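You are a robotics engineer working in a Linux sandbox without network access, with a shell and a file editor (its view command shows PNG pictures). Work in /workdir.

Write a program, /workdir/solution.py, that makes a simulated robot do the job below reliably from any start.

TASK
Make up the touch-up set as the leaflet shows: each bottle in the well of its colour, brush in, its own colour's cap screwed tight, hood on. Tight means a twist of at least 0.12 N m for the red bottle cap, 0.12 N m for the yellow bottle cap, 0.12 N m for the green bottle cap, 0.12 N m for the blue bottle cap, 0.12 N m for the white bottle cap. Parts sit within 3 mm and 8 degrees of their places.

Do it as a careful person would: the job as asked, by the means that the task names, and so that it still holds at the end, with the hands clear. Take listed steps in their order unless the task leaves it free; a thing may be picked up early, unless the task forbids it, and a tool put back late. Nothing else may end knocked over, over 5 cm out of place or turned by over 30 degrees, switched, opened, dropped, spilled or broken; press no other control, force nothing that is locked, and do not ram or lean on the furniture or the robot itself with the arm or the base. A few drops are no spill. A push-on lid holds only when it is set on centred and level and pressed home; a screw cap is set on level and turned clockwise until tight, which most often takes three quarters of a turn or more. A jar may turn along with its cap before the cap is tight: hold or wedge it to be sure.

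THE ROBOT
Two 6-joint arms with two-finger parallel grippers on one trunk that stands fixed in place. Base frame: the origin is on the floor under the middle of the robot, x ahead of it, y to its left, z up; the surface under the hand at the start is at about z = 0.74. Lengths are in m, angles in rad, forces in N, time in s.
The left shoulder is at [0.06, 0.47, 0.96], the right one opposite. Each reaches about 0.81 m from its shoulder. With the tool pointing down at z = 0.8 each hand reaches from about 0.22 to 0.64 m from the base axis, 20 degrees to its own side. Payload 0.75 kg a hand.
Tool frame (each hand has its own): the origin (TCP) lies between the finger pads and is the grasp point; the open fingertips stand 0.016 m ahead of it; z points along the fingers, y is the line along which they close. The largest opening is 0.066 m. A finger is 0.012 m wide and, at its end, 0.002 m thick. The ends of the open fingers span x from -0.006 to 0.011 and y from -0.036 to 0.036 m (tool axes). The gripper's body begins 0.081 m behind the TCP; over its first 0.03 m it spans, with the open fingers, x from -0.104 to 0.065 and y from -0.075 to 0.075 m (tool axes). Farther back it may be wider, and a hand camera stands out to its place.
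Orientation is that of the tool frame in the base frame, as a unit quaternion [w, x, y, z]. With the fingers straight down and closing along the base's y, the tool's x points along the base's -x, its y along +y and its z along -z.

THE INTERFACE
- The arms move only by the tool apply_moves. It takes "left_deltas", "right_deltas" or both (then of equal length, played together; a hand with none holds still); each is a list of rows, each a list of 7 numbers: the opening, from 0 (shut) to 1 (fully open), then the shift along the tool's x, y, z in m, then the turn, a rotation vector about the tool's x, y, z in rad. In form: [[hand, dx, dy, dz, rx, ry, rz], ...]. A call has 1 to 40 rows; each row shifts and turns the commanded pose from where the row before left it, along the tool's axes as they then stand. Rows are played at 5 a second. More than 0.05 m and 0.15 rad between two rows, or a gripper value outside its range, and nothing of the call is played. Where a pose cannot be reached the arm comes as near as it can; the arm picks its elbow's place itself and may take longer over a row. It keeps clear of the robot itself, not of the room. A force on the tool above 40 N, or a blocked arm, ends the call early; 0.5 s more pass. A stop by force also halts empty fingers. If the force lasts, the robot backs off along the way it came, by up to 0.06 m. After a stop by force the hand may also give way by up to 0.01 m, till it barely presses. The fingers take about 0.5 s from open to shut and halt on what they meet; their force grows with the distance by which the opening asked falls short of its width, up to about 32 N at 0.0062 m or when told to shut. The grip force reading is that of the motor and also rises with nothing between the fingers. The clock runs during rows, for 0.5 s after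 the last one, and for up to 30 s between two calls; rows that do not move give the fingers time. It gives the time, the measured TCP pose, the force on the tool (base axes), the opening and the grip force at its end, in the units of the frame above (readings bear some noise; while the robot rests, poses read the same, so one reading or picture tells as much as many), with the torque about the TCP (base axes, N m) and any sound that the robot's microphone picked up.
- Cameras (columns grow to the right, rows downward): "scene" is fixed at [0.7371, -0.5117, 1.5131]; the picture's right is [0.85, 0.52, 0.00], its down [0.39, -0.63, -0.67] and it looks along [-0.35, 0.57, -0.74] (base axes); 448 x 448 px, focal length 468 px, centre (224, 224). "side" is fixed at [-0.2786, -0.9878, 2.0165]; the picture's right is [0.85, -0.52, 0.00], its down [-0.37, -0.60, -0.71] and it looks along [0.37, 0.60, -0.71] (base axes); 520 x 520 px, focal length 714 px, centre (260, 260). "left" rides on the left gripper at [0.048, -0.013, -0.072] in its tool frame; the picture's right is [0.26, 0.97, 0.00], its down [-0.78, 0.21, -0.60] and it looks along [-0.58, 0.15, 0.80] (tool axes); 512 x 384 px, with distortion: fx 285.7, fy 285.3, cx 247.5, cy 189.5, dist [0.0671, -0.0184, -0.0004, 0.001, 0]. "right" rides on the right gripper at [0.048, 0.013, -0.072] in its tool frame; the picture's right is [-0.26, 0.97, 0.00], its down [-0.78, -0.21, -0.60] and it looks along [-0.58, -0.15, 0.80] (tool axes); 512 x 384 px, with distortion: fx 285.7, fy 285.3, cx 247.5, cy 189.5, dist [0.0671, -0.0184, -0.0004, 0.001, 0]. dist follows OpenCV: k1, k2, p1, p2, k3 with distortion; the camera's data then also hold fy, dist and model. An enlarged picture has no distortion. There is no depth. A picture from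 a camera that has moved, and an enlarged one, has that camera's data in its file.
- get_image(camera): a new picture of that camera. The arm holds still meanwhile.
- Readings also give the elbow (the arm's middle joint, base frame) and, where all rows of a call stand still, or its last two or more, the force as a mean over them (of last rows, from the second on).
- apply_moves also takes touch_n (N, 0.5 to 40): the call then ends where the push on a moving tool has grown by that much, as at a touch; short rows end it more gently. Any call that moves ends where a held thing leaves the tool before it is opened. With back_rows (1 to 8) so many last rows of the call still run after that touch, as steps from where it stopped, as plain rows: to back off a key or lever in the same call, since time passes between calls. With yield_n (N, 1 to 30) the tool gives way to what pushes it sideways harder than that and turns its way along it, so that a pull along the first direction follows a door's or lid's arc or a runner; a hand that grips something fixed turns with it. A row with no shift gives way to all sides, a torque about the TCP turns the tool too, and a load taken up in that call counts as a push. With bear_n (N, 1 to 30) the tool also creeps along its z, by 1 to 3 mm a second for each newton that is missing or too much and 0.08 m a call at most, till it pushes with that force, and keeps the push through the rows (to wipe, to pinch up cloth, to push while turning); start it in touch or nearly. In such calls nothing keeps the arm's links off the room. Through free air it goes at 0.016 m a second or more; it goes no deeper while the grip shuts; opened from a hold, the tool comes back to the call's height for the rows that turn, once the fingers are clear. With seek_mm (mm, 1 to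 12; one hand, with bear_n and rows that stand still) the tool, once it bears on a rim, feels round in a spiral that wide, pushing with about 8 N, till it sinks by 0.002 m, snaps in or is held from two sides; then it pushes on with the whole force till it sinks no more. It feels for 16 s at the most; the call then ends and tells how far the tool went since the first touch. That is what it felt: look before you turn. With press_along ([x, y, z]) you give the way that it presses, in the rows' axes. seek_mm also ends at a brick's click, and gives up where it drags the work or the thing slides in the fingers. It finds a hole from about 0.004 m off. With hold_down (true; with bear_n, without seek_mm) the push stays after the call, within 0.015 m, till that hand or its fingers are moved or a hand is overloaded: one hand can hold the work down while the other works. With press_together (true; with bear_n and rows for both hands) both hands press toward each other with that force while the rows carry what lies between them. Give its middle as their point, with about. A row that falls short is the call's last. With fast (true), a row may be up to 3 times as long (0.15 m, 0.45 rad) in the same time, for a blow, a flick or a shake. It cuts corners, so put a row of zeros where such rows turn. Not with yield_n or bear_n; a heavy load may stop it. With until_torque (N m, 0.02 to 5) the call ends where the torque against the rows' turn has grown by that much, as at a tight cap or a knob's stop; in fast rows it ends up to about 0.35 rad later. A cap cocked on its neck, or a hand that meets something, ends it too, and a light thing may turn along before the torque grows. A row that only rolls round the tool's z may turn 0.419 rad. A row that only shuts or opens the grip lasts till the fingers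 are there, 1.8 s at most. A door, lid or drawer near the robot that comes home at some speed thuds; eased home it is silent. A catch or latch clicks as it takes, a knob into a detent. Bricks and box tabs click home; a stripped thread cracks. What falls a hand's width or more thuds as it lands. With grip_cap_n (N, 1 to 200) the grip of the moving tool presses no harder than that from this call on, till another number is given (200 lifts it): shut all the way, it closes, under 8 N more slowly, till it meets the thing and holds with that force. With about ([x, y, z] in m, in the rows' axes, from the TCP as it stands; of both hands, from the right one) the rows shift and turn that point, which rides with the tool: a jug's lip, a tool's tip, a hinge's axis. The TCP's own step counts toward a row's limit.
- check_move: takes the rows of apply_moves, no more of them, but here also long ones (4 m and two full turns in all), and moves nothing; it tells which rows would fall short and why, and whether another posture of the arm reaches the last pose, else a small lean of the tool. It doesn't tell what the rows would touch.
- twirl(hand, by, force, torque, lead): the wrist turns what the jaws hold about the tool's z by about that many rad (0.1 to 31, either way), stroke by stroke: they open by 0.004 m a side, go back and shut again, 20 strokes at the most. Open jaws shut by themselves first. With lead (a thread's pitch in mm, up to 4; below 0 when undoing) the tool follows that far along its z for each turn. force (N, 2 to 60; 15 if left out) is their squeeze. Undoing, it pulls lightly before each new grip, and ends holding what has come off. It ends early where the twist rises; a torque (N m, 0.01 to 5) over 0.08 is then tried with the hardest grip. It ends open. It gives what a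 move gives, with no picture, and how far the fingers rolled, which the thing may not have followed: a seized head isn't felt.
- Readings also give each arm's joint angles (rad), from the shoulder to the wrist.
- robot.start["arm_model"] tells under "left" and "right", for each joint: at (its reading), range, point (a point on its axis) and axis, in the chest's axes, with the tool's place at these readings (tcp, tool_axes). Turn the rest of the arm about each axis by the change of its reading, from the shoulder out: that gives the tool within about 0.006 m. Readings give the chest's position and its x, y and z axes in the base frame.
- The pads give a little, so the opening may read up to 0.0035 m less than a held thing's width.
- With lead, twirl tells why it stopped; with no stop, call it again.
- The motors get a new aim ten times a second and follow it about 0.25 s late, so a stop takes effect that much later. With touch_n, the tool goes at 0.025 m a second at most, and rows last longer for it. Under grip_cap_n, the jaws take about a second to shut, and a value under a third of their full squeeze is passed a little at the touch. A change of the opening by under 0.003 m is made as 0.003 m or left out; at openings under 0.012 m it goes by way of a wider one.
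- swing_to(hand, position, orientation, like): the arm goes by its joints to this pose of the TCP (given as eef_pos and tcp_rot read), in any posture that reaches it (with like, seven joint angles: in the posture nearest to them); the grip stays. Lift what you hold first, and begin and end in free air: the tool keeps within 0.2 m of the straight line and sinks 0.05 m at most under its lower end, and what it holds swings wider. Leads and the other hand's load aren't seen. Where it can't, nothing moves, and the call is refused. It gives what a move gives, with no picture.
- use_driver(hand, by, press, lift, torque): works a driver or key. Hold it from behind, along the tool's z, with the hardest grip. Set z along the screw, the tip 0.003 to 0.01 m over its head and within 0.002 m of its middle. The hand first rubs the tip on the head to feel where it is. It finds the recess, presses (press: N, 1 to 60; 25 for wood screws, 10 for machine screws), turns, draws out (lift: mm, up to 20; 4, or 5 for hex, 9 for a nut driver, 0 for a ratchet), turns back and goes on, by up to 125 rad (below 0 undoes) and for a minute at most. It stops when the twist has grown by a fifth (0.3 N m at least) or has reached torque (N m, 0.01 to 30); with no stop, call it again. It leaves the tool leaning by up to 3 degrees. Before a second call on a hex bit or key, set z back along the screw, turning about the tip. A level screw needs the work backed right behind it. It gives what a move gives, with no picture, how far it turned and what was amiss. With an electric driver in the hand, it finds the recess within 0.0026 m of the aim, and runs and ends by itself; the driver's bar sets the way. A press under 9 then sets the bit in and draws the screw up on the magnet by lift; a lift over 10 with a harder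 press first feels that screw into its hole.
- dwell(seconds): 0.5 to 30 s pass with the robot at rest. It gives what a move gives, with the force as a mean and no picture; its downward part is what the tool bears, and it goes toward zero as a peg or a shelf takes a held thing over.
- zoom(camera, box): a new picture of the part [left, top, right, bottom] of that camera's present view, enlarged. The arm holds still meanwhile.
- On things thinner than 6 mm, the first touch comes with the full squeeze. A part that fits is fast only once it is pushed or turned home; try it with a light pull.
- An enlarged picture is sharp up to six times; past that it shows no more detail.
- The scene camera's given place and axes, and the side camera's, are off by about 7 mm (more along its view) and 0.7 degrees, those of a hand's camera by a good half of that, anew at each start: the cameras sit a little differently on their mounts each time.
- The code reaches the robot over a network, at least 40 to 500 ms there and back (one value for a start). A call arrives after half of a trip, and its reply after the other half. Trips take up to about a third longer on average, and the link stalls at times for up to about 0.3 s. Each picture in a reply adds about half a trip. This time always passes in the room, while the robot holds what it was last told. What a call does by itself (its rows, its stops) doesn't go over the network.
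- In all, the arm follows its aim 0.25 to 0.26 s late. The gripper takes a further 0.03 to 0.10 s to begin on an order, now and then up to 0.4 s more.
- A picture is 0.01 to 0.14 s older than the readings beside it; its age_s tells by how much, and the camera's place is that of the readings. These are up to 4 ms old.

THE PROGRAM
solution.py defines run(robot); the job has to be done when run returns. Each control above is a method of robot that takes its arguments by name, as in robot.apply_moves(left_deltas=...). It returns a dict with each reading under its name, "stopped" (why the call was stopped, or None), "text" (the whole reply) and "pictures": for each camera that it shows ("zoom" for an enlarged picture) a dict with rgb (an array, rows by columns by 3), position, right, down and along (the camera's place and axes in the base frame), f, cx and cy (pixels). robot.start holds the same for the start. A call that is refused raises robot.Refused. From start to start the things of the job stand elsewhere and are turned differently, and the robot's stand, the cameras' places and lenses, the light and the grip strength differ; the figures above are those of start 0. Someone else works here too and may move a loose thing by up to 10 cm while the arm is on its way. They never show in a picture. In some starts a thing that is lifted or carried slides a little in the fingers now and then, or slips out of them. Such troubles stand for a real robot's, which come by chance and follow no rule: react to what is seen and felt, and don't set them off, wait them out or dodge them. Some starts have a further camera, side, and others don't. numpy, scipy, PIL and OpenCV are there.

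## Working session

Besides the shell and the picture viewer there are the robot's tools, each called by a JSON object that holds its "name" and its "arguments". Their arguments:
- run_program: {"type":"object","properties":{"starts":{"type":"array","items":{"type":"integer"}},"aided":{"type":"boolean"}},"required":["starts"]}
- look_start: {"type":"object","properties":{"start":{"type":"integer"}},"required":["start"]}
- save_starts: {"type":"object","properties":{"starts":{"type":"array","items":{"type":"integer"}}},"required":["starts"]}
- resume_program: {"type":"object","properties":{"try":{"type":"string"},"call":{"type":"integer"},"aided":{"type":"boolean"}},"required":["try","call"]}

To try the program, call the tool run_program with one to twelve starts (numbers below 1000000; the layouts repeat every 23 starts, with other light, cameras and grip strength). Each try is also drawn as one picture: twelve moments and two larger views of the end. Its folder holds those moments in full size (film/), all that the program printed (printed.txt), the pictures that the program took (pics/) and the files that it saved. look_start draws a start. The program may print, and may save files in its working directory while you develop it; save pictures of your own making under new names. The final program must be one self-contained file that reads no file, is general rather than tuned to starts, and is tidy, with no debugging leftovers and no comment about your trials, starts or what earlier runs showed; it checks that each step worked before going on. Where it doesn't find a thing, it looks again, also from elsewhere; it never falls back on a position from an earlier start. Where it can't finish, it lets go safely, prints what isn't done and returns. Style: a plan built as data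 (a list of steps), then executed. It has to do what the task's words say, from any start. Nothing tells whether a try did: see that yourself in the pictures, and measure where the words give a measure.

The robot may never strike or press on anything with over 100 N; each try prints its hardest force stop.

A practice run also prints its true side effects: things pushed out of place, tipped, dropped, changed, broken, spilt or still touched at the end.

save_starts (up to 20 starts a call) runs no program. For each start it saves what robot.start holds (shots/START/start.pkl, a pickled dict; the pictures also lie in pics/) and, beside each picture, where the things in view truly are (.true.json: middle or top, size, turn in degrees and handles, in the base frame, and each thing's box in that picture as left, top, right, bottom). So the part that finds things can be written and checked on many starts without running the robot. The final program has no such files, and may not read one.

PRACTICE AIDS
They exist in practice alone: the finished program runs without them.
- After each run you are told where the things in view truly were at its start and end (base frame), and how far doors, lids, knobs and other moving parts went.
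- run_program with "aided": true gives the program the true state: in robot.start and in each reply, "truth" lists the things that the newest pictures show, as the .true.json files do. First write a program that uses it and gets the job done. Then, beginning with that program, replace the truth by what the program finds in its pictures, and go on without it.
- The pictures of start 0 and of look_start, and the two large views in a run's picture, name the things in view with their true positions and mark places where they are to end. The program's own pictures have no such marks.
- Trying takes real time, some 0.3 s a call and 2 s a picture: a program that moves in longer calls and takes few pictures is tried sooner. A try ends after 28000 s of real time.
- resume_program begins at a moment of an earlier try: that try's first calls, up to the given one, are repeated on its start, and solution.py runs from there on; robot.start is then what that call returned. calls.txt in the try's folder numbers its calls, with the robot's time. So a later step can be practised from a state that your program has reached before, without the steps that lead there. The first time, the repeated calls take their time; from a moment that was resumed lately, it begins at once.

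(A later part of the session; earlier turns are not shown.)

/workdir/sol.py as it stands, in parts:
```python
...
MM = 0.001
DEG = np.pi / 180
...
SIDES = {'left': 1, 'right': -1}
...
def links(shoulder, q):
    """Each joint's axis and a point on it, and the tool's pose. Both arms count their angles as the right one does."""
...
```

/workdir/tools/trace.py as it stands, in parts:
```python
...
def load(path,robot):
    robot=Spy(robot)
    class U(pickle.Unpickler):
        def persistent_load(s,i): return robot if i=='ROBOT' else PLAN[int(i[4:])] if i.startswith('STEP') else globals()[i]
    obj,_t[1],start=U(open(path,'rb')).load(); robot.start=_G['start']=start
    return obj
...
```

View /tmp/m.png

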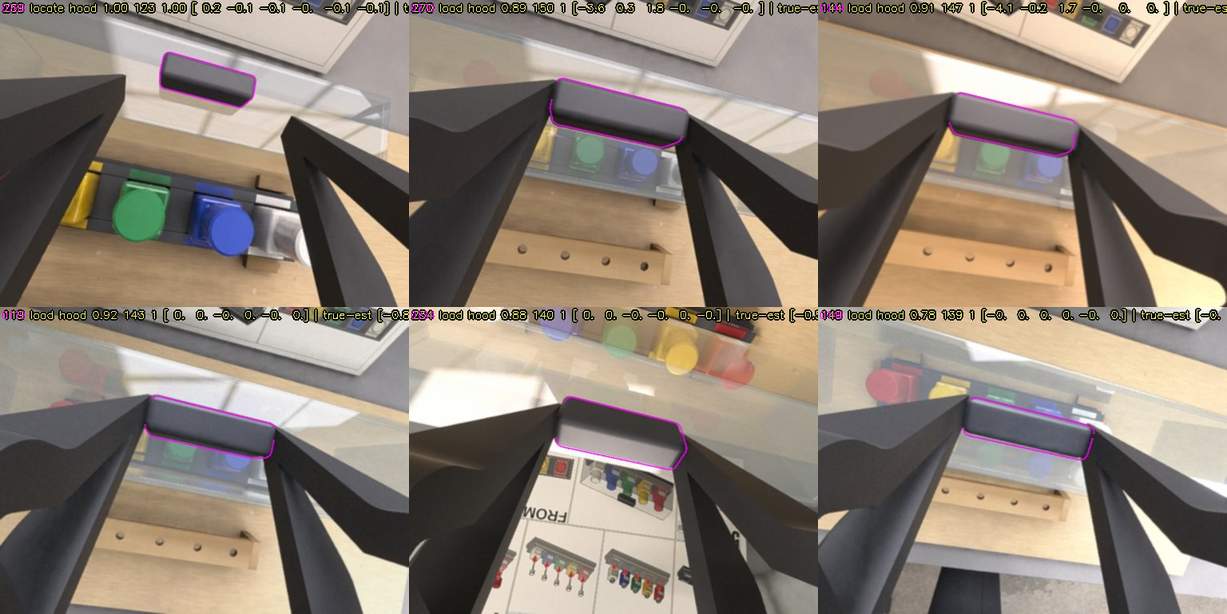

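```bash
cd /workdir && cat > /tmp/rise.py <<'EOF'
import sys,pickle
sys.path.insert(0,'/workdir')
import numpy as np
from sol import *
def plays(d):
    P=[]
    with open(d+'/plays.pkl','rb') as f:
        while True:
            try: P.append(pickle.load(f))
            except EOFError: return P
R=[]
for d in sys.argv[2:]:
    z0=None
    for p in plays(d):
        sh=np.array([0.06,0.47*SIDES[p['side']],0.96])
        if p['fn'][:2]==['grip','stroke'] and p['w']<0.03: z0=links(sh,p['r0'])[2][:3,3]
        if p['fn'][:2]==['follow','stroke'] and len(p['aims']):
            T=links(sh,p['r'])[2]; A=[links(sh,a)[2][2,3] for a in p['aims']]
            R.append(((T[2,3]-z0[2])/MM,bool(p['stop']),len(p['aims']),p['o'].get('until_torque',0)))
            if sys.argv[1]=='v' or R[-1][0]>float(sys.argv[1]): print(d[-12:],p['n'],'rise %.1f'%R[-1][0],'stop',bool(p['stop']),len(A),p['o'],'tilt %.0f'%(np.arccos(-T[2,2])/DEG),'aim z',((np.array(A)[[0,len(A)//2,-1]]-z0[2])/MM).round(),'F',p['F'])
R=np.array(R)
for s in (0,1): print('stop',s,np.percentile(R[R[:,1]==s,0],[0,5,25,50,75,90,95,100]).round(1),(R[:,1]==s).sum())
EOF
python3 /tmp/rise.py v runs/040_start292 runs/041_start292; python3 /tmp/rise.py 6 runs/038_*
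```

```text
040_start292 502 rise 0.5 stop False 6 {} tilt 29 aim z [ 9. 10. 10.] F [-10.3  -6.9   1.2]
040_start292 503 rise -0.7 stop True 10 {'until_torque': 0.2} tilt 28 aim z [31. 29.  9.] F [-0.7 -1.3  2.8]
040_start292 509 rise 0.5 stop False 6 {} tilt 30 aim z [ 9. 10. 11.] F [-11.5  -7.1   1.5]
040_start292 510 rise 4.5 stop True 10 {'until_torque': 0.2} tilt 29 aim z [31. 29. 10.] F [-6.3 -5.6 -1.3]
040_start292 517 rise 4.6 stop False 6 {} tilt 30 aim z [ 9. 10. 11.] F [-10.7  -6.7   2.6]
040_start292 518 rise 9.0 stop True 10 {'until_torque': 0.2} tilt 30 aim z [30. 29. 10.] F [-8.  -5.1 -1.4]
040_start292 524 rise 0.1 stop False 11 {} tilt 29 aim z [29.  9. 11.] F [-11.4  -6.6   0.7]
040_start292 525 rise -0.5 stop True 15 {'until_torque': 0.2} tilt 29 aim z [30. 28. 12.] F [5.6 7.6 4. ]
040_start292 531 rise 0.2 stop False 6 {} tilt 29 aim z [-1. -0.  1.] F [-8.8 -4.2  5.3]
040_start292 532 rise 2.6 stop True 10 {'until_torque': 0.2} tilt 29 aim z [19. 17. -1.] F [-4.1 -4.1 -1.4]
040_start292 538 rise -0.4 stop False 6 {} tilt 29 aim z [-1.  1.  1.] F [-10.6  -7.4   6.3]
040_start292 539 rise 2.8 stop True 10 {'until_torque': 0.3} tilt 28 aim z [20. 18. -0.] F [-6.4 -6.  -1.7]
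040_start292 545 rise -0.6 stop False 11 {} tilt 29 aim z [15. -4. -2.] F [-9.9 -6.1  7.1]
040_start292 546 rise -0.8 stop True 15 {'until_torque': 0.2} tilt 29 aim z [17. 15. -1.] F [5.5 5.9 3.9]
040_start292 552 rise 1.4 stop False 6 {} tilt 29 aim z [ 9. 10. 10.] F [-11.   -6.5   0.4]
040_start292 553 rise 3.7 stop True 10 {'until_torque': 0.2} tilt 29 aim z [30. 29.  9.] F [-2.8 -3.2  0.2]
040_start292 559 rise 2.3 stop False 6 {} tilt 29 aim z [10. 11. 12.] F [-9.7 -6.   0.2]
040_start292 560 rise 4.3 stop True 10 {'until_torque': 0.2} tilt 29 aim z [32. 30. 11.] F [-5.5 -4.3 -1.6]
041_start292 502 rise 4.2 stop True 4 {'until_torque': 0.2} tilt 28 aim z [19. 18. 17.] F [-10.   -8.4  -0.9]
041_start292 508 rise -2.0 stop False 4 {'until_torque': 0.3} tilt 28 aim z [18. 17. 16.] F [5.2 3.7 3.4]
041_start292 513 rise -1.9 stop False 3 {'until_torque': 5} tilt 29 aim z [18. 18. 17.] F [7.3 6.2 3.4]
041_start292 518 rise -2.1 stop False 3 {'until_torque': 5} tilt 29 aim z [28. 28. 27.] F [ 9.1  6.3 -1. ]
041_start292 523 rise 1.6 stop False 2 {} tilt 29 aim z [-0.  0.  0.] F [-10.1  -7.9   7.5]
041_start292 524 rise 0.8 stop True 6 {'until_torque': 0.2} tilt 28 aim z [21. 19. 18.] F [-5.6 -5.2 -0.6]
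041_start292 530 rise 0.6 stop False 3 {} tilt 29 aim z [-2. -2. -1.] F [-7.7 -4.7  5.4]
041_start292 531 rise 1.6 stop True 7 {'until_torque': 0.2} tilt 29 aim z [19. 17. 16.] F [-6.6 -4.6 -0.3]
041_start292 537 rise 0.5 stop False 6 {} tilt 29 aim z [-2. -0.  0.] F [-10.2  -7.1   6.1]
041_start292 538 rise 1.2 stop True 10 {'until_torque': 0.14} tilt 28 aim z [20. 18. -2.] F [-5.2 -4.3 -1. ]
041_start292 544 rise 0.0 stop False 6 {} tilt 29 aim z [-2. -0.  1.] F [-11.2  -7.8   6.7]
041_start292 545 rise 3.4 stop True 10 {'until_torque': 0.2} tilt 29 aim z [21. 19. -1.] F [-7.1 -5.9  0.8]
041_start292 551 rise 0.4 stop False 6 {} tilt 29 aim z [-3. -2. -1.] F [-12.4  -8.    7.8]
041_start292 552 rise 3.0 stop True 10 {'until_torque': 0.2} tilt 28 aim z [19. 17. -3.] F [-7.2 -6.5 -0.3]
stop 0 [-2.1 -2.  -0.4  0.4  0.6  1.9  2.8  4.6] 17
stop 1 [-0.8 -0.7  1.   2.8  3.9  4.4  5.9  9. ] 15
038_start276 681 rise 6.8 stop False 6 {} tilt 32 aim z [ 9. 13. 15.] F [-6.7 10.4  1.7]
038_start276 696 rise 6.3 stop False 6 {} tilt 32 aim z [ 6. 10. 12.] F [-5.7 10.1  2.7]
038_start276 762 rise 6.5 stop True 6 {'until_torque': 0.2} tilt 31 aim z [32. 31. 31.] F [-9.2 -6.6  0.6]
038_start278 336 rise 6.4 stop True 6 {'until_torque': 0.2} tilt 33 aim z [36. 35. 34.] F [-8.3  9.5  0.8]
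038_start278 362 rise 7.3 stop False 13 {'until_torque': 0.14} tilt 39 aim z [37. 17. 21.] F [ -9.6 -13.2   1.1]
038_start278 366 rise 8.8 stop False 13 {'until_torque': 0.14} tilt 39 aim z [37. 16. 20.] F [ -7.3 -12.5   0.4]
038_start278 370 rise 8.5 stop False 13 {'until_torque': 0.14} tilt 39 aim z [37. 16. 20.] F [ -8.9 -14.7   1.3]
038_start278 374 rise 8.4 stop False 13 {'until_torque': 0.14} tilt 39 aim z [36. 14. 18.] F [ -8.5 -13.1   1.6]
038_start278 378 rise 9.0 stop False 13 {'until_torque': 0.14} tilt 39 aim z [36. 14. 18.] F [ -6.9 -12.    1.6]
038_start278 382 rise 7.4 stop False 13 {'until_torque': 0.14} tilt 39 aim z [36. 13. 17.] F [ -7.7 -13.2   1.3]
038_start278 386 rise 8.4 stop False 13 {'until_torque': 0.14} tilt 39 aim z [36. 14. 18.] F [ -8.  -11.7   2.3]
038_start278 390 rise 7.5 stop False 13 {'until_torque': 0.14} tilt 39 aim z [37. 14. 18.] F [ -7.4 -11.2   0.8]
038_start278 394 rise 6.7 stop True 13 {'until_torque': 0.14} tilt 36 aim z [37. 15. 19.] F [-9.4 -6.8  0.3]
038_start278 410 rise 6.9 stop True 6 {'until_torque': 0.2} tilt 36 aim z [35. 37. 38.] F [-10.   -7.    0.5]
038_start278 496 rise 6.1 stop False 15 {'until_torque': 0.14} tilt 32 aim z [33. 35. 15.] F [-6.8 -9.8  1. ]
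038_start278 500 rise 7.0 stop False 15 {'until_torque': 0.14} tilt 32 aim z [35. 37. 17.] F [ -8.4 -11.6   1.5]
038_start278 504 rise 8.7 stop False 15 {'until_torque': 0.14} tilt 31 aim z [36. 38. 19.] F [ -8.2 -10.1   1.2]
038_start278 508 rise 7.1 stop False 15 {'until_torque': 0.14} tilt 32 aim z [33. 36. 16.] F [ -7.8 -10.    0.9]
038_start278 512 rise 7.3 stop False 15 {'until_torque': 0.14} tilt 32 aim z [34. 36. 17.] F [ -8.2 -11.    1.5]
038_start278 516 rise 7.7 stop False 15 {'until_torque': 0.14} tilt 32 aim z [35. 38. 18.] F [ -7.9 -10.1   0.4]
038_start278 520 rise 6.6 stop False 15 {'until_torque': 0.14} tilt 32 aim z [35. 37. 18.] F [-7.4 -9.2  0.8]
038_start279 573 rise 8.1 stop True 6 {'until_torque': 0.2} tilt 25 aim z [33. 32. 31.] F [-8.3 11.1 -0.6]
038_start284 322 rise 6.9 stop False 16 {'until_torque': 0.14} tilt 32 aim z [29. 10. 14.] F [-12.4   6.7   1.4]
038_start284 330 rise 7.1 stop False 16 {'until_torque': 0.14} tilt 32 aim z [31. 11. 15.] F [-13.5   8.2   1. ]
038_start284 334 rise 7.0 stop False 16 {'until_torque': 0.14} tilt 32 aim z [31. 11. 15.] F [-12.7   7.4   2.2]
038_start284 338 rise 8.0 stop False 16 {'until_torque': 0.14} tilt 32 aim z [31. 12. 16.] F [-12.9   7.7   2.1]
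038_start284 357 rise 7.2 stop True 6 {'until_torque': 0.2} tilt 28 aim z [32. 31. 32.] F [-8.2  8.8 -0.5]
038_start284 382 rise 8.0 stop False 15 {'until_torque': 0.14} tilt 32 aim z [37. 39. 16.] F [ -6.7 -12.4   2.4]
038_start284 386 rise 7.6 stop False 15 {'until_torque': 0.14} tilt 32 aim z [36. 38. 15.] F [ -6.7 -11.8   3.4]
038_start284 394 rise 6.4 stop False 15 {'until_torque': 0.14} tilt 32 aim z [37. 39. 16.] F [ -6.7 -10.2   1.6]
038_start284 398 rise 6.7 stop False 15 {'until_torque': 0.14} tilt 32 aim z [35. 37. 14.] F [ -5.6 -10.8   2.2]
038_start284 402 rise 6.3 stop False 15 {'until_torque': 0.14} tilt 32 aim z [36. 38. 15.] F [ -6.7 -12.    2.4]
038_start284 406 rise 7.4 stop False 15 {'until_torque': 0.14} tilt 32 aim z [37. 38. 15.] F [ -7.1 -11.    2.2]
038_start284 410 rise 6.4 stop True 15 {'until_torque': 0.14} tilt 29 aim z [36. 38. 15.] F [-10.7  -7.8  -0.4]
038_start284 567 rise 6.2 stop True 6 {'until_torque': 0.2} tilt 13 aim z [31. 31. 31.] F [-9.6 -8.3 -0.6]
038_start285 329 rise 6.3 stop True 6 {'until_torque': 0.2} tilt 21 aim z [35. 35. 36.] F [-9.4 11.4 -1.5]
038_start285 389 rise 7.1 stop True 15 {'until_torque': 0.14} tilt 31 aim z [33. 29.  7.] F [-11.3  -9.2  -0.4]
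038_start285 443 rise 9.4 stop False 6 {} tilt 3 aim z [45. 45. 45.] F [-2.6  1.6 -5.4]
038_start285 444 rise 9.7 stop True 12 {'until_torque': 0.14} tilt 3 aim z [57. 21. 45.] F [ 6.2 -4.2 -0.1]
038_start287 575 rise 6.9 stop True 6 {'until_torque': 0.2} tilt 24 aim z [34. 34. 34.] F [-8.2 -7.3  0.2]
038_start290 499 rise 6.4 stop True 6 {'until_torque': 0.2} tilt 32 aim z [32. 31. 30.] F [-7.3 -6.   0.1]
038_start291 476 rise 7.9 stop True 6 {'until_torque': 0.2} tilt 23 aim z [33. 32. 31.] F [-9.1  9.5 -0.2]
038_start291 610 rise 7.6 stop True 6 {'until_torque': 0.2} tilt 30 aim z [36. 35. 34.] F [-8.1  9.7  0.2]
038_start292 500 rise 6.4 stop True 15 {'until_torque': 0.14} tilt 30 aim z [32. 30. 13.] F [-10.   -7.4  -0.7]
038_start293 329 rise 6.6 stop False 16 {'until_torque': 0.14} tilt 26 aim z [35. 12. 15.] F [-11.7   8.3   2. ]
038_start293 333 rise 7.1 stop False 16 {'until_torque': 0.14} tilt 25 aim z [36. 13. 16.] F [-11.1   7.7   1.5]
038_start293 337 rise 7.0 stop False 16 {'until_torque': 0.14} tilt 26 aim z [35. 11. 14.] F [-11.7   6.5   2.6]
038_start293 341 rise 6.9 stop False 16 {'until_torque': 0.14} tilt 26 aim z [36. 12. 16.] F [-13.2   6.    0.7]
038_start293 345 rise 6.7 stop False 16 {'until_torque': 0.14} tilt 26 aim z [35. 12. 15.] F [-10.    6.2   0.8]
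038_start293 349 rise 7.3 stop False 16 {'until_torque': 0.14} tilt 26 aim z [36. 12. 15.] F [-11.6   7.4   1.5]
038_start293 364 rise 6.5 stop True 6 {'until_torque': 0.2} tilt 20 aim z [33. 34. 34.] F [-8.3 10.1  0.2]
038_start293 417 rise 6.6 stop True 15 {'until_torque': 0.14} tilt 33 aim z [32. 25. -3.] F [-11.2  -8.3   0. ]
038_start293 428 rise 6.4 stop True 6 {'until_torque': 0.2} tilt 33 aim z [32. 29. 27.] F [-9.3 -7.  -0.5]
038_start296 455 rise 6.7 stop True 15 {'until_torque': 0.14} tilt 30 aim z [38. 33. 12.] F [-9.3 -5.9  0.6]
038_start296 466 rise 6.6 stop True 6 {'until_torque': 0.2} tilt 30 aim z [30. 27. 26.] F [-10.3  -7.6  -0.1]
stop 0 [-12.   -8.4  -3.3  -1.4   1.3   5.3   7.1   9.4] 365
stop 1 [-7.8 -2.4 -0.2  1.1  4.2  6.4  6.7  9.7] 183
```

```bash
cd /workdir && cat > /tmp/rise2.py <<'EOF'
import sys,pickle
sys.path.insert(0,'/workdir')
import numpy as np
from sol import *
exec(open('/tmp/rise.py').read().split('R=[]')[0].split('from sol import *')[1])
for d in sys.argv[1:]:
    z0=None
    for p in plays(d):
        sh=np.array([0.06,0.47*SIDES[p['side']],0.96])
        T=links(sh,p['r'])[2]
        if z0 is None: z0=T[:3,3]
        print(p['n'],p['fn'][:2],'stop' if p['stop'] else '',((T[:3,3]-z0)/MM).round(1),'w %.0f'%(p['w']/MM),p['F'])
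EOF
python3 /tmp/rise2.py runs/041_start292 | head -32
```

```text
495 ['grip', 'again']  [0. 0. 0.] w 25 [0.  1.  2.8]
496 ['again', 'expA']  [-1.1  3.8  2. ] w 25 [-7.  -9.6  1.6]
497 ['grip', 'again']  [-0.6  3.9  2. ] w 35 [4.7 6.7 0.3]
498 ['again', 'expA']  [ 0.1  0.2 -1.5] w 35 [-10.   -7.5  -0.2]
500 ['follow', 'regrip']  [2.6 1.7 0.1] w 35 [-11.6  -8.7  -0.1]
501 ['grip', 'stroke']  [3.1 2.  0.3] w 25 [-11.8  -9.8   0.7]
501 ['follow', 'stroke']  [3.1 2.  0.3] w 25 [-11.8  -9.8   0.7]
502 ['follow', 'stroke'] stop [0.1 0.9 4.3] w 25 [-10.   -8.4  -0.9]
503 ['grip', 'stroke']  [ 0.7 -0.2  4.4] w 35 [-1.1 -0.7 -0.8]
506 ['follow', 'regrip']  [2.7 2.  1.4] w 35 [-11.7  -8.3   0.1]
507 ['grip', 'stroke']  [2.9 2.9 1.2] w 24 [4.4 3.  4.3]
507 ['follow', 'stroke']  [2.9 2.9 1.2] w 24 [4.4 3.  4.3]
508 ['follow', 'stroke']  [-1.3 -1.4 -0.5] w 24 [5.2 3.7 3.4]
509 ['grip', 'stroke']  [-1.8 -1.6 -1.5] w 34 [-2.8 -2.9 -0.6]
511 ['follow', 'regrip']  [2.5 1.2 0.6] w 34 [-10.3  -7.8  -0.1]
512 ['grip', 'stroke']  [2.9 1.5 1.1] w 24 [-11.4  -9.4   0.3]
512 ['follow', 'stroke']  [2.9 1.5 1.1] w 24 [-11.4  -9.4   0.3]
513 ['follow', 'stroke']  [-1.  -0.1 -1.3] w 25 [7.3 6.2 3.4]
514 ['grip', 'stroke']  [-0.7 -0.8 -1.1] w 35 [-3.6 -2.1 -0.5]
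516 ['follow', 'regrip']  [2.6 2.6 1.7] w 35 [-10.6  -7.8   0.9]
517 ['grip', 'stroke']  [3.  2.7 1.3] w 24 [-11.   -8.4   0.7]
517 ['follow', 'stroke']  [3.  2.7 1.3] w 24 [-11.   -8.4   0.7]
518 ['follow', 'stroke']  [-0.4  2.4 -0.4] w 25 [ 9.1  6.3 -1. ]
519 ['grip', 'stroke']  [0.  2.5 0.6] w 35 [-4.  -3.6 -0.5]
521 ['follow', 'regrip']  [ 3.   0.5 -0.7] w 35 [10.4  7.8 -2.3]
522 ['grip', 'stroke']  [2.8 1.1 1.2] w 25 [7.6 5.8 0.3]
523 ['follow', 'stroke']  [3.  1.2 1. ] w 25 [-10.1  -7.9   7.5]
524 ['follow', 'stroke'] stop [-2.3 -1.6  0.2] w 24 [-5.6 -5.2 -0.6]
525 ['grip', 'stroke']  [-2.  -1.6  0.6] w 34 [-3.  -2.  -0.6]
528 ['follow', 'regrip']  [1.  2.3 0.8] w 34 [-8.4 -6.5  0.4]
529 ['grip', 'stroke']  [1.3 3.2 0.6] w 25 [-5.8 -4.   0.9]
530 ['follow', 'stroke']  [1.1 3.  1.4] w 25 [-7.7 -4.7  5.4]
```

```bash
cd /workdir && grep -n "step \|TROUBLE\|survey\|set aside\|] plan\|draw out\|find white brush" runs/038_start276/log.txt | cut -c1-210 | sed -n 1,90p; grep -A16 "survey tray" runs/038_start276/log.txt | head -18 | grep brush | cut -c1-150
```

```text
39:[63 94s cpu28] find white brush 0.95 of 0.95
40:[63 94s cpu29] find white brush 0.98 of 0.98
41:[63 94s cpu29] find white brush 0.93 of 0.93
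42:[63 94s cpu30] find white brush 0.94 of 0.94
43:[63 94s cpu31] find white brush 0.97 of 0.97
54:[68 122s cpu32] survey tray [486.9  22.7 782. ] -0.52 missing []
71:[68 122s cpu32] step green bottle into its well
72:[68 122s cpu32] plan green bottle 10.0 left w30 tilt0>0 to [0.497 0.233 0.78 ] checks 3
73:[68 122s cpu32] plan green bottle 10.0 left w30 tilt0>0 to [0.497 0.233 0.78 ] checks 3
74:[68 122s cpu33] plan green bottle 11.3 left w30 tilt15>15 to [0.487 0.023 0.792] checks 4
84:[84 152s cpu33] step blue bottle into its well
85:[84 152s cpu34] plan blue bottle 10.0 left w30 tilt0>0 to [0.378 0.295 0.78 ] checks 5
86:[84 152s cpu34] plan blue bottle 10.0 left w30 tilt0>0 to [0.378 0.295 0.78 ] checks 5
87:[84 152s cpu34] plan blue bottle 10.0 left w30 tilt0>0 to [0.378 0.295 0.78 ] checks 5
88:[84 152s cpu34] plan blue bottle 10.0 left w30 tilt0>0 to [0.378 0.295 0.78 ] checks 5
89:[84 152s cpu34] plan blue bottle 12.9 left w30 tilt30>30 to [ 0.486 -0.027  0.792] checks 4
99:[99 172s cpu35] step yellow bottle into its well
100:[99 172s cpu35] plan white bottle 10.2 left w30 tilt0>0 to [0.378 0.295 0.78 ] checks 5
101:[99 172s cpu35] plan white bottle 10.2 left w30 tilt0>0 to [0.378 0.295 0.78 ] checks 5
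102:[99 172s cpu35] plan yellow bottle 10.4 left w30 tilt7>8 to [0.487 0.073 0.792] checks 4
112:[114 196s cpu36] step white bottle into its well
113:[114 196s cpu37] plan white bottle 10.2 left w30 tilt0>0 to [0.378 0.294 0.78 ] checks 5
114:[114 196s cpu37] plan white bottle 10.2 left w30 tilt0>0 to [0.378 0.294 0.78 ] checks 5
115:[114 196s cpu37] plan white bottle 10.2 left w30 tilt0>0 to [0.378 0.294 0.78 ] checks 5
116:[114 196s cpu37] plan white bottle 20.6 left w30 tilt0>0 to [ 0.315 -0.005  0.781] | right w30 tilt8>7 to [ 0.486 -0.077  0.792] checks 8
122:[126 219s cpu37] plan white bottle 10.2 right w30 tilt8>7 to [ 0.486 -0.077  0.792] checks 4
127:[134 235s cpu38] TROUBLE white bottle into its well: the right arm stopped on its way: stopped in row 4 (right hand): the held thing left the tool; the commanded pose is now the measured one
159:[194 336s cpu64] find white brush 0.97 of 0.97
160:[194 336s cpu65] find white brush 0.99 of 0.99
161:[194 336s cpu66] find white brush 0.98 of 0.98
162:[194 336s cpu66] find white brush 0.94 of 0.94
163:[194 336s cpu72] find white brush 0.78 of 0.47 0.37 0.40 0.22 0.35 0.36 0.78
171:[202 370s cpu73] survey tray [487.1  23.4 782. ] -0.46 missing []
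188:[202 370s cpu73] step red bottle into its well
189:[202 370s cpu73] plan red bottle 10.1 left w30 tilt0>0 to [0.377 0.294 0.78 ] checks 5
190:[202 370s cpu73] plan red bottle 10.1 left w30 tilt0>0 to [0.377 0.294 0.78 ] checks 5
191:[202 370s cpu73] plan red bottle 10.3 left w30 tilt0>0 to [0.488 0.123 0.792] checks 4
206:[223 402s cpu76] step white bottle into its well
207:[223 402s cpu77] plan white bottle 10.0 right w30 tilt0>0 to [ 0.463 -0.246  0.781] checks 4
208:[223 402s cpu77] plan white bottle 10.0 right w30 tilt0>0 to [ 0.463 -0.246  0.781] checks 4
209:[223 402s cpu77] plan white bottle 10.0 right w30 tilt0>0 to [ 0.463 -0.246  0.781] checks 4
210:[223 402s cpu77] plan white bottle 10.0 right w30 tilt0>0 to [ 0.463 -0.246  0.781] checks 4
211:[223 402s cpu77] plan white bottle 10.2 right w30 tilt8>7 to [ 0.486 -0.076  0.792] checks 4
221:[239 427s cpu79] step a brush into the green bottle
222:[239 427s cpu80] plan brush 21.8 right w16 tilt51>37 to [0.487 0.025 0.805] checks 4
223:[239 427s cpu86] plan brush 29.9 left w16 tilt0>0 to [0.327 0.148 0.76 ] | right w16 tilt30>60 to [0.487 0.025 0.805] checks 177
224:[239 427s cpu94] plan brush 69.2 left w12 tilt29>15 to [0.486 0.215 0.76 ] | left w16 tilt30>60 to [0.487 0.025 0.805] checks 208
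225:[239 427s cpu94] plan brush 20.0 right w16 tilt45>45 to [0.487 0.025 0.805] checks 4
226:[239 427s cpu99] plan brush 41.0 right w4 tilt1>15 to [ 0.433 -0.327  0.76 ] | right w16 tilt30>60 to [0.487 0.025 0.805] checks 126
227:[239 427s cpu104] plan brush 11.3 right w16 tilt0>0 to [ 0.436 -0.28   0.76 ] checks 127
228:[239 427s cpu109] plan brush 11.3 right w16 tilt0>0 to [ 0.436 -0.28   0.76 ] checks 127
229:[239 427s cpu113] plan brush 11.3 right w16 tilt0>0 to [ 0.436 -0.28   0.76 ] checks 127
230:[239 427s cpu114] plan brush 20.0 right w16 tilt45>45 to [0.487 0.025 0.807] checks 4
241:[255 485s cpu115] step a brush into the blue bottle
242:[255 485s cpu116] plan brush 21.8 right w16 tilt51>37 to [ 0.487 -0.026  0.805] checks 4
243:[255 485s cpu122] plan brush 29.9 left w16 tilt0>0 to [0.327 0.148 0.76 ] | right w16 tilt30>60 to [ 0.487 -0.026  0.805] checks 178
244:[255 485s cpu130] plan brush 69.2 right w12 tilt29>15 to [ 0.488 -0.309  0.76 ] | right w16 tilt30>60 to [ 0.487 -0.026  0.805] checks 210
245:[255 485s cpu134] plan brush 41.6 right w4 tilt1>15 to [ 0.395 -0.14   0.76 ] | right w16 tilt30>60 to [ 0.487 -0.026  0.805] checks 149
246:[255 485s cpu138] plan brush 24.2 right w16 tilt43>45 to [ 0.295 -0.255  0.76 ] checks 107
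247:[255 485s cpu141] plan brush 24.2 right w16 tilt43>45 to [ 0.295 -0.255  0.76 ] checks 107
248:[255 485s cpu143] plan brush 24.2 right w16 tilt43>45 to [ 0.295 -0.255  0.76 ] checks 107
249:[255 485s cpu144] plan brush 21.7 right w16 tilt51>37 to [ 0.487 -0.026  0.807] checks 4
260:[271 540s cpu146] step a brush into the yellow bottle
261:[271 540s cpu152] plan brush 30.2 left w16 tilt0>0 to [0.416 0.234 0.76 ] | left w16 tilt30>60 to [0.487 0.072 0.805] checks 179
262:[271 540s cpu161] plan brush 69.6 left w12 tilt29>15 to [0.486 0.215 0.76 ] | left w16 tilt30>60 to [0.487 0.072 0.805] checks 208
263:[271 540s cpu165] plan brush 41.9 right w4 tilt1>15 to [ 0.313 -0.116  0.76 ] | left w16 tilt30>60 to [0.487 0.072 0.805] checks 135
264:[271 540s cpu171] plan brush 30.2 left w16 tilt0>0 to [0.416 0.234 0.76 ] | left w16 tilt30>60 to [0.487 0.072 0.807] checks 179
270:[284 588s cpu173] plan brush 18.5 left w16 tilt30>60 to [0.487 0.072 0.807] checks 4
281:[300 614s cpu174] step a brush into the white bottle
282:[300 614s cpu183] plan brush 69.6 right w12 tilt29>15 to [ 0.487 -0.31   0.76 ] | right w16 tilt30>60 to [ 0.485 -0.077  0.805] checks 225
283:[300 614s cpu187] plan brush 41.6 right w4 tilt1>15 to [ 0.495 -0.302  0.76 ] | right w16 tilt30>60 to [ 0.485 -0.077  0.805] checks 128
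284:[300 614s cpu192] plan brush 22.5 right w4 tilt1>15 to [ 0.581 -0.329  0.76 ] checks 125
285:[300 614s cpu196] plan brush 41.6 right w4 tilt1>15 to [ 0.495 -0.302  0.76 ] | right w16 tilt30>60 to [ 0.485 -0.077  0.807] checks 128
291:[313 661s cpu198] plan brush 18.4 right w16 tilt30>60 to [ 0.485 -0.077  0.807] checks 4
302:[329 686s cpu199] step a brush into the red bottle
303:[329 686s cpu207] plan brush 69.5 right w12 tilt29>15 to [ 0.314 -0.101  0.76 ] | left w16 tilt30>60 to [0.487 0.123 0.805] checks 189
304:[329 686s cpu207] plan brush 51.2 right w12 tilt29>15 to [ 0.427 -0.294  0.76 ] checks 3
305:[329 686s cpu214] plan brush 69.5 right w12 tilt29>15 to [ 0.314 -0.101  0.76 ] | left w16 tilt30>60 to [0.487 0.123 0.807] checks 205
306:[329 686s cpu216] plan brush 134.5 right w14 tilt36>30 to [ 0.435 -0.265  0.76 ] checks 106
307:[329 686s cpu217] plan brush 128.1 right w14 tilt36>30 to [ 0.581 -0.329  0.76 ] checks 90
308:[329 686s cpu219] plan brush 119.0 left w22 tilt58>52 to [0.558 0.374 0.76 ] checks 121
310:[331 709s cpu225] plan brush 74.5 left w12 tilt30>30 to [0.367 0.246 0.76 ] | left w16 tilt30>60 to [0.487 0.123 0.807] checks 164
311:[331 709s cpu226] plan brush 137.8 left w14 tilt55>52 to [0.557 0.254 0.76 ] checks 124
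312:[331 709s cpu228] plan brush 128.7 left w14 tilt55>52 to [0.558 0.374 0.76 ] checks 122
313:[331 709s cpu229] plan brush 130.4 right w22 tilt32>30 to [ 0.581 -0.329  0.76 ] checks 237
317:[338 737s cpu230] TROUBLE a brush into the red bottle: missed the brush
349:[395 833s cpu251] find white brush 0.95 of 0.95
355:[399 850s cpu251] survey tray [486.6  23.2 782. ] -0.36 missing []
372:[399 850s cpu251] step a brush into the red bottle
373:[399 850s cpu253] TROUBLE a brush into the red bottle: no grip gets the brush to its place
[68 122s cpu32]     brush None [383. 215. 760.] axis [ 0.78 -0.63  0.02] true-est [-3.4  6.8 -0.5] yaw 52 tilt 90
[68 122s cpu32]     brush None [353. -66. 759.] axis [-0.08 -0.99  0.07] true-est [-1.2  6.2  0.6] yaw -4 tilt 90
[68 122s cpu32]     brush None [ 513. -296.  761.] axis [-1.   -0.01 -0.  ] true-est [ 1.   7.6 -1.2] yaw -89 tilt 90
[68 122s cpu32]     brush None [366. -32. 761.] axis [ 0.01 -1.   -0.01] true-est [-1.3  6.1 -1. ] yaw 1 tilt 90
[68 122s cpu32]     brush None [ 306. -109.  759.] axis [-0.89 -0.45 -0.  ] true-est [-1.   5.5  0.5] yaw -63 tilt 90
```

```bash
cd /workdir && sed -n '302,620p' runs/038_start276/log.txt | grep -v "pic [0-9]* tray \| fixed \|     \(red\|blue\|green\|yellow\|white\|hood\)\|find \(red\|blue\|green\|yellow\|dark\|white cap\)\|orient\|stroke\|steer\|load" | cut -c1-190 | head -90; grep -h "     brush" runs/038_start276/log.txt | cut -c1-140 | tail -30 | grep None
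```

```text
[329 686s cpu199] step a brush into the red bottle
[329 686s cpu207] plan brush 69.5 right w12 tilt29>15 to [ 0.314 -0.101  0.76 ] | left w16 tilt30>60 to [0.487 0.123 0.805] checks 189
[329 686s cpu207] plan brush 51.2 right w12 tilt29>15 to [ 0.427 -0.294  0.76 ] checks 3
[329 686s cpu214] plan brush 69.5 right w12 tilt29>15 to [ 0.314 -0.101  0.76 ] | left w16 tilt30>60 to [0.487 0.123 0.807] checks 205
[329 686s cpu216] plan brush 134.5 right w14 tilt36>30 to [ 0.435 -0.265  0.76 ] checks 106
[329 686s cpu217] plan brush 128.1 right w14 tilt36>30 to [ 0.581 -0.329  0.76 ] checks 90
[329 686s cpu219] plan brush 119.0 left w22 tilt58>52 to [0.558 0.374 0.76 ] checks 121
[331 709s cpu220] pic 100 locate brush 0.99 121 0.99 [-0.5 -4.9  1.5  3.6  0.   0.8] | true-est [-0.6  4.2 -0.8] yaw 1 tilt 90
[331 709s cpu225] plan brush 74.5 left w12 tilt30>30 to [0.367 0.246 0.76 ] | left w16 tilt30>60 to [0.487 0.123 0.807] checks 164
[331 709s cpu226] plan brush 137.8 left w14 tilt55>52 to [0.557 0.254 0.76 ] checks 124
[331 709s cpu228] plan brush 128.7 left w14 tilt55>52 to [0.558 0.374 0.76 ] checks 122
[331 709s cpu229] plan brush 130.4 right w22 tilt32>30 to [ 0.581 -0.329  0.76 ] checks 237
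[334 731s cpu230] pic 101 locate brush 1.00 113 1.00 [-0.7 -1.1  0.4  1.  -0.   0.3] | true-est [ 0.1  5.3 -1.3] yaw 1 tilt 90
[336 734s cpu230] at grip [-1.6  1.6 -2.7  0.4 -0.  -0.3]
[337 736s cpu230] take brush width 0.0 of 12.0 open 20
[338 737s cpu230] TROUBLE a brush into the red bottle: missed the brush
[345 752s cpu230] pic 102 locate red bottle 0.89 233 0.84 [-1.  -0.9  0.1  0.1  0.   0.2] | true-est [-2.7  5.6 -0.1] yaw -90 tilt 0
[345 752s cpu231] pic 103 locate red cap 0.21 179 0.19 [-4.9 -0.9 -0.1  0.  -0.   0.1] | true-est [  10.2 -321.4  -63.9] yaw -3 tilt 0
[345 752s cpu231] pic 104 locate red cap 0.22 175 0.19 [-4.6  0.3 -0.1  0.  -0.   0. ] | true-est [   9.9 -322.7  -58.9] yaw -3 tilt 0
[395 833s cpu251] find white brush 0.95 of 0.95
[399 850s cpu251] survey tray [486.6  23.2 782. ] -0.36 missing []
[399 850s cpu251]     brush blue [487. -28. 806.] axis [-0.  0.  1.] true-est [-1.2  6.4  0.3] yaw 73 tilt 0
[399 850s cpu251]     brush yellow [487.  71. 806.] axis [-0.  0.  1.] true-est [-3.8  7.   0.3] yaw 61 tilt 0
[399 850s cpu251]     brush green [486.  21. 806.] axis [-0.  0.  1.] true-est [-1.7  5.7  0.5] yaw 103 tilt 0
[399 850s cpu251]     brush white [486. -78. 806.] axis [-0.  0.  1.] true-est [-0.9  5.4  0.4] yaw 140 tilt 0
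[399 850s cpu251]     brush None [370. -45. 758.] axis [ 0.17 -0.98  0.14] true-est [-1.6  4.3  0.1] yaw 9 tilt 82
[399 850s cpu251] step a brush into the red bottle
[399 850s cpu253] TROUBLE a brush into the red bottle: no grip gets the brush to its place
[407 870s cpu253] pic 127 locate red bottle 0.88 235 0.83 [-0.7 -0.4  0.9  0.   0.1  0.1] | true-est [-2.5  5.3 -0.8] yaw -90 tilt 0
[407 870s cpu253] pic 128 locate red cap 0.25 178 0.17 [-5.9 -0.5 -0.2  0.  -0.  -0. ] | true-est [  11.3 -322.2  -63.8] yaw -3 tilt 0
[407 870s cpu253] pic 129 locate red cap 0.26 133 0.21 [-3.3  4.8 -0.1 -0.   0.  -0.1] | true-est [   8.8 -327.5  -58.9] yaw -3 tilt 0
[457 954s cpu277] find white brush 0.93 of 0.93
[461 973s cpu278] survey tray [486.4  23.1 782. ] -0.36 missing []
[461 973s cpu278]     brush blue [487. -28. 806.] axis [-0.  0.  1.] true-est [-1.2  6.4  0.3] yaw 73 tilt 0
[461 973s cpu278]     brush yellow [487.  71. 806.] axis [-0.  0.  1.] true-est [-3.8  7.   0.3] yaw 61 tilt 0
[461 973s cpu278]     brush green [486.  21. 806.] axis [-0.  0.  1.] true-est [-1.7  5.7  0.5] yaw 103 tilt 0
[461 973s cpu278]     brush white [486. -78. 806.] axis [-0.  0.  1.] true-est [-0.9  5.4  0.4] yaw 140 tilt 0
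[461 973s cpu278]     brush None [369. -45. 757.] axis [ 0.17 -0.97  0.15] true-est [-1.5  4.5  0.6] yaw 9 tilt 82
[461 973s cpu278] step a brush into the red bottle
[461 973s cpu280] TROUBLE a brush into the red bottle: no grip gets the brush to its place
[469 994s cpu281] pic 152 locate red bottle 0.92 234 0.89 [-0.4 -0.6  0.7  0.   0.   0.1] | true-est [-2.7  5.5 -0.7] yaw -90 tilt 0
[469 994s cpu281] pic 153 locate red cap 0.24 180 0.19 [-4.5  0.4 -0.1  0.  -0.   0. ] | true-est [   9.8 -322.9  -63.9] yaw -3 tilt 0
[469 994s cpu281] pic 154 locate red cap 0.29 126 0.22 [-3.6  0.8 -0.  -0.  -0.   0. ] | true-est [   8.9 -323.4  -58.9] yaw -3 tilt 0
[519 1076s cpu301] find white brush 0.95 of 0.95
[523 1093s cpu302] survey tray [486.5  23.3 782. ] -0.35 missing []
[523 1093s cpu302]     brush blue [487. -28. 806.] axis [-0.  0.  1.] true-est [-1.2  6.4  0.3] yaw 73 tilt 0
[523 1093s cpu302]     brush yellow [487.  71. 806.] axis [-0.  0.  1.] true-est [-3.8  7.   0.3] yaw 61 tilt 0
[523 1093s cpu302]     brush green [486.  21. 806.] axis [-0.  0.  1.] true-est [-1.7  5.7  0.5] yaw 103 tilt 0
[523 1093s cpu302]     brush white [486. -78. 806.] axis [-0.  0.  1.] true-est [-0.9  5.4  0.4] yaw 140 tilt 0
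[523 1093s cpu302]     brush None [370. -45. 758.] axis [ 0.17 -0.98  0.14] true-est [-1.6  4.3  0.3] yaw 9 tilt 82
[523 1093s cpu302] step a brush into the red bottle
[523 1093s cpu304] TROUBLE a brush into the red bottle: no grip gets the brush to its place
[531 1114s cpu305] pic 177 locate red bottle 0.90 233 0.85 [-0.6 -0.4  0.4  0.   0.   0.1] | true-est [-2.4  5.1 -0.3] yaw -90 tilt 0
[531 1114s cpu305] pic 178 locate red cap 0.25 179 0.18 [-6.  -0.2 -0.1 -0.   0.   0.1] | true-est [  11.5 -322.7  -63.8] yaw -3 tilt 0
[531 1114s cpu305] pic 179 locate red cap 0.22 178 0.18 [-5.1  0.3  0.1 -0.  -0.1 -0. ] | true-est [  10.6 -323.2  -59. ] yaw -3 tilt 0
[581 1198s cpu327] find white brush 0.92 of 0.92
[585 1216s cpu328] survey tray [486.4  23.3 782. ] -0.36 missing []
[585 1216s cpu328]     brush blue [487. -28. 806.] axis [-0.  0.  1.] true-est [-1.2  6.4  0.3] yaw 73 tilt 0
[585 1216s cpu328]     brush yellow [487.  71. 806.] axis [-0.  0.  1.] true-est [-3.8  7.   0.3] yaw 61 tilt 0
[585 1216s cpu328]     brush green [486.  21. 806.] axis [-0.  0.  1.] true-est [-1.7  5.7  0.5] yaw 103 tilt 0
[585 1216s cpu328]     brush white [486. -78. 806.] axis [-0.  0.  1.] true-est [-0.9  5.4  0.4] yaw 140 tilt 0
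[585 1216s cpu328]     brush None [369. -45. 758.] axis [ 0.18 -0.98  0.09] true-est [-1.3  4.3 -0.5] yaw 9 tilt 82
[585 1216s cpu328] step a brush into the red bottle
[585 1216s cpu332] plan brush 125.1 right w14 tilt43>38 to [ 0.572 -0.325  0.76 ] checks 253
[587 1224s cpu333] pic 202 locate brush 0.94 111 0.89 [-0.9  1.5 -0.9 -3.2 -0.5 -0.1] | true-est [-0.4  2.8  0.5] yaw 9 tilt 82
[589 1227s cpu333] at grip [ 6.7 -6.  -5.9 -0.5  0.7 -0.6]
[590 1228s cpu333] take brush width 3.0 of 13.7 open 22
[590 1228s cpu333] draw out [-39.  22.   0.] 3.0
[596 1241s cpu333] down [ 0.6  0.6  1.5  0.1 -0.1  0.2]
[598 1243s cpu337] plan brush 30.2 right w16 tilt0>0 to [ 0.314 -0.102  0.76 ] | left w16 tilt30>60 to [0.486 0.123 0.807] checks 112
[600 1250s cpu338] pic 204 locate brush 1.00 113 1.00 [ 0.5  0.1 -0.4  0.6 -0.3 -0.4] | true-est [1.6 6.4 0.3] yaw -30 tilt 90
[602 1253s cpu338] at grip [ 0.8  0.9  0.8  0.2 -0.   0. ]
[603 1254s cpu338] take brush width 14.8 of 16.0 open 32
[608 1262s cpu338] down [ 1.4  1.  -0.3  0.4 -0.1 -0.1]
[610 1265s cpu338] plan brush 18.2 left w16 tilt30>60 to [0.486 0.123 0.807] checks 4
[613 1273s cpu339] pic 206 locate brush 0.82 80 0.73 [-1.8 -3.6  0.8 -0.4 -0.1 -0.3] | true-est [-0.   5.2 -0.9] yaw 0 tilt 90
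[615 1277s cpu339] at grip [-0.2  0.8 -0.9  0.2 -0.4 -0.3]
[616 1278s cpu339] take brush width 14.4 of 16.0 open 32
[621 1285s cpu340] pic 209 locate red bottle 0.99 86 0.98 [ 1.6 -0.8  0.  -0.3 -0.   0.3] | true-est [-4.   5.9 -0.4] yaw -90 tilt 0
[627 1293s cpu340] pic 210 locate brush 0.95 34 0.92 [-0.2 -0.6  0.6 -0.2 -0.1  0. ] | true-est [-3.8  6.4  0.3] yaw -12 tilt 0
[627 1293s cpu340] step green cap screwed tight
[627 1293s cpu340] plan green cap 10.2 right w26 tilt0>0 to [ 0.316 -0.017  0.765] checks 3
[627 1293s cpu341] plan green cap 14.2 right w26 tilt45>45 to [0.486 0.023 0.829] checks 4
[630 1305s cpu341] pic 211 locate green cap 1.00 75 0.99 [-0.7 -1.2 -1.3  0.  -0.  -1.1] | true-est [2.4 5.4 1.4] yaw -12 tilt 90
[632 1308s cpu341] at grip [ 0.7  0.5 -0.3  0.1 -0.2  0.1]
[633 1309s cpu341] take green cap width 24.4 of 26.0 open 42
[638 1318s cpu341] pic 214 locate green bottle 0.00 0 0.00 [ 0.5  1.9 -0.1 -0.  -0.   0.1] | true-est [-2.5  3.5  0.2] yaw -90 tilt 0
[641 1323s cpu342] cap [ 3.  -0.7  6.3]
[642 1328s cpu342] cap [ 3.3 -0.7  5.9]
[643 1333s cpu342] cap [0.4 0.4 1. ]
[585 1216s cpu328]     brush None [369. -45. 758.] axis [ 0.18 -0.98  0.09] true-est [-1.3  4.3 -0.5] yaw 9 tilt 82
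```

```bash
cd /workdir && for d in runs/0{27,28,29,33,38}_*; do grep -h -B1 "take brush" $d/log.txt | grep -v "^--" | paste - - | grep -v "of 16.0" | sed "s/^/${d: -12} /; s/\[[0-9]* [0-9]*s cpu[0-9]*\]//g"; done; echo; grep -h TROUBLE runs/0{27,28,33,38}_*/log.txt | sed 's/.*TROUBLE//' | sed 's/\(red\|green\|blue\|white\|yellow\|left\|right\)//g; s/row [0-9]*//' | cut -c1-130 | sort | uniq -c | sort -rn
```

```text
027_start211  at grip [-0.8  0.2 -1.  -0.1  0.1  0.2]	 take brush width 0.0 of 12.0 open 28
027_start211  at grip [-1.   0.8 -1.7 -0.1 -0.  -0.1]	 take brush width 2.5 of 4.0 open 12
027_start214  at grip [ 1.6 -1.2  1.9 -0.3 -0.1  0.3]	 take brush width 14.4 of 12.0 open 28
027_start217  at grip [ 1.  -1.1 -0.5 -0.1 -0.   0. ]	 take brush width 2.9 of 4.0 open 20
027_start219  at grip [-1.5 -0.9 -0.2 -0.3  0.1  0.2]	 take brush width 2.5 of 4.0 open 16
027_start220  at grip [-2.   0.9 -1.2  0.2  0.2 -0.1]	 take brush width 3.5 of 4.0 open 20
027_start224  at grip [-1.8 -1.5 -0.9  0.2  0.1  0. ]	 take brush width 3.8 of 4.0 open 20
027_start228  at grip [ 0.3 -1.1 -0.4 -0.   0.1 -0.3]	 take brush width 2.9 of 4.0 open 20
027_start229  at grip [-0.8 -0.7  0.  -0.2 -0.2 -0. ]	 take brush width 3.4 of 4.0 open 20
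028_start230  at grip [-1.2  0.9  0.3  0.1 -0.3  0.5]	 take brush width 10.8 of 12.0 open 20
028_start238  at grip [-0.8 -2.2  0.7 -0.5  0.1  0.1]	 take brush width 3.6 of 4.0 open 20
028_start239  at grip [ 0.6  0.8  2.1  0.2 -0.3  0.1]	 take brush width 2.5 of 4.0 open 20
028_start241  at grip [-2.1  0.1 -1.3 -0.2  0.2 -0. ]	 take brush width 3.6 of 4.0 open 20
028_start246  at grip [ 0.1  0.8 -2.  -0.2  0.1 -0.1]	 take brush width 3.6 of 8.1 open 16
028_start247  at grip [-0.1  1.4  0.5 -0.2 -0.1  0. ]	 take brush width 2.8 of 4.0 open 20
028_start249  at grip [-0.6 -1.1 -1.8 -0.1 -0.   0. ]	 take brush width 2.7 of 4.0 open 20
028_start249  at grip [ 0.4 -1.9  1.3 -0.   0.   0.2]	 take brush width 2.9 of 4.0 open 14
033_start234  at grip [-0.   1.   0.3  0.   0.2  0.2]	 take brush width 3.0 of 4.0 open 12
033_start236  at grip [-0.9 -0.2 -0.7 -0.1  0.2  0.3]	 take brush width 2.5 of 4.0 open 20
033_start236  at grip [-0.3 -0.5 -0.3  0.2  0.2  0.3]	 take brush width 3.6 of 4.0 open 20
033_start237  at grip [-0.3  0.9 -1.1  0.1 -0.3 -0.1]	 take brush width 2.9 of 4.0 open 14
033_start240  at grip [ 0.3  0.6 -0.4  0.1  0.1 -0.3]	 take brush width 2.7 of 4.0 open 20
033_start243  at grip [-1.3 -0.  -0.5  0.1  0.3 -0.3]	 take brush width 3.9 of 4.0 open 20
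033_start251  at grip [-4.8 -5.4 -4.7 -1.1  1.1 -0.2]	 take brush width 2.6 of 4.0 open 20
033_start252  at grip [ 0.5 -0.5  0.7  0.  -0.  -0.4]	 take brush width 3.3 of 4.0 open 20
038_start276  at grip [-0.2  0.1 -0.1  0.   0.  -0.4]	 take brush width 3.7 of 4.0 open 20
038_start276  at grip [-1.6  1.6 -2.7  0.4 -0.  -0.3]	 take brush width 0.0 of 12.0 open 20
038_start276  at grip [ 6.7 -6.  -5.9 -0.5  0.7 -0.6]	 take brush width 3.0 of 13.7 open 22
038_start284  at grip [-0.1  0.6 -1.5  0.1 -0.   0.1]	 take brush width 3.4 of 4.0 open 20
038_start285  at grip [-0.4  1.8  1.   0.2  0.1 -0.2]	 take brush width 3.2 of 4.0 open 20
038_start287  at grip [ 0.   1.2  0.2  0.2  0.  -0.1]	 take brush width 3.5 of 4.0 open 20
038_start292  at grip [-0.8  0.8 -0.7  0.2  0.3 -0.1]	 take brush width 3.3 of 8.1 open 16
038_start293  at grip [ 0.9  0.2  1.1  0.4 -0.1 -0. ]	 take brush width 3.6 of 4.0 open 20
038_start295  at grip [ 0.9  1.5  1.7  0.3 -0.3  0.3]	 take brush width 3.8 of 4.0 open 20
038_start295  at grip [ 1.   1.7  2.4  0.5 -0.2  0.3]	 take brush width 3.8 of 4.0 open 12

      7  hood on: the hood would not go on
      7   bottle into its well: the  arm stopped on its way: stopped in  ( hand): the arm was blocked; the commanded pose is now the measu
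      5   bottle into its well: the  bottle is not where it was
      5   bottle into its well: the  arm stopped on its way: stopped in  ( hand): the held thing  the tool; the commanded pose is now the 
      3  a brush into the  bottle: no grip gets the brush to its place
      3  a brush into the  bottle: missed the brush
      3   cap screwed tight: the  cap is not where it was
      2  hood on: the hood is not in its place
      2  hood on: the  arm stopped on its way: stopped in  ( hand): the held thing  the tool; the commanded pose is now the measu one
      2  hood on: no grip gets the hood to its place
      2  hood on: missed the hood
      2  hood on: found no dark hood
      2  a brush into the  bottle: the brush is not where it was
      2   bottle into its well: the  arm stopped: stopped in  ( hand): the held thing  the tool; the commanded pose is now the measu one
      1  hood on: the hood is not where it was
      1  hood on: out of reach
      1  a brush into the  bottle: the brush is not in its place
      1   cap screwed tight: the  cap would not go in
```

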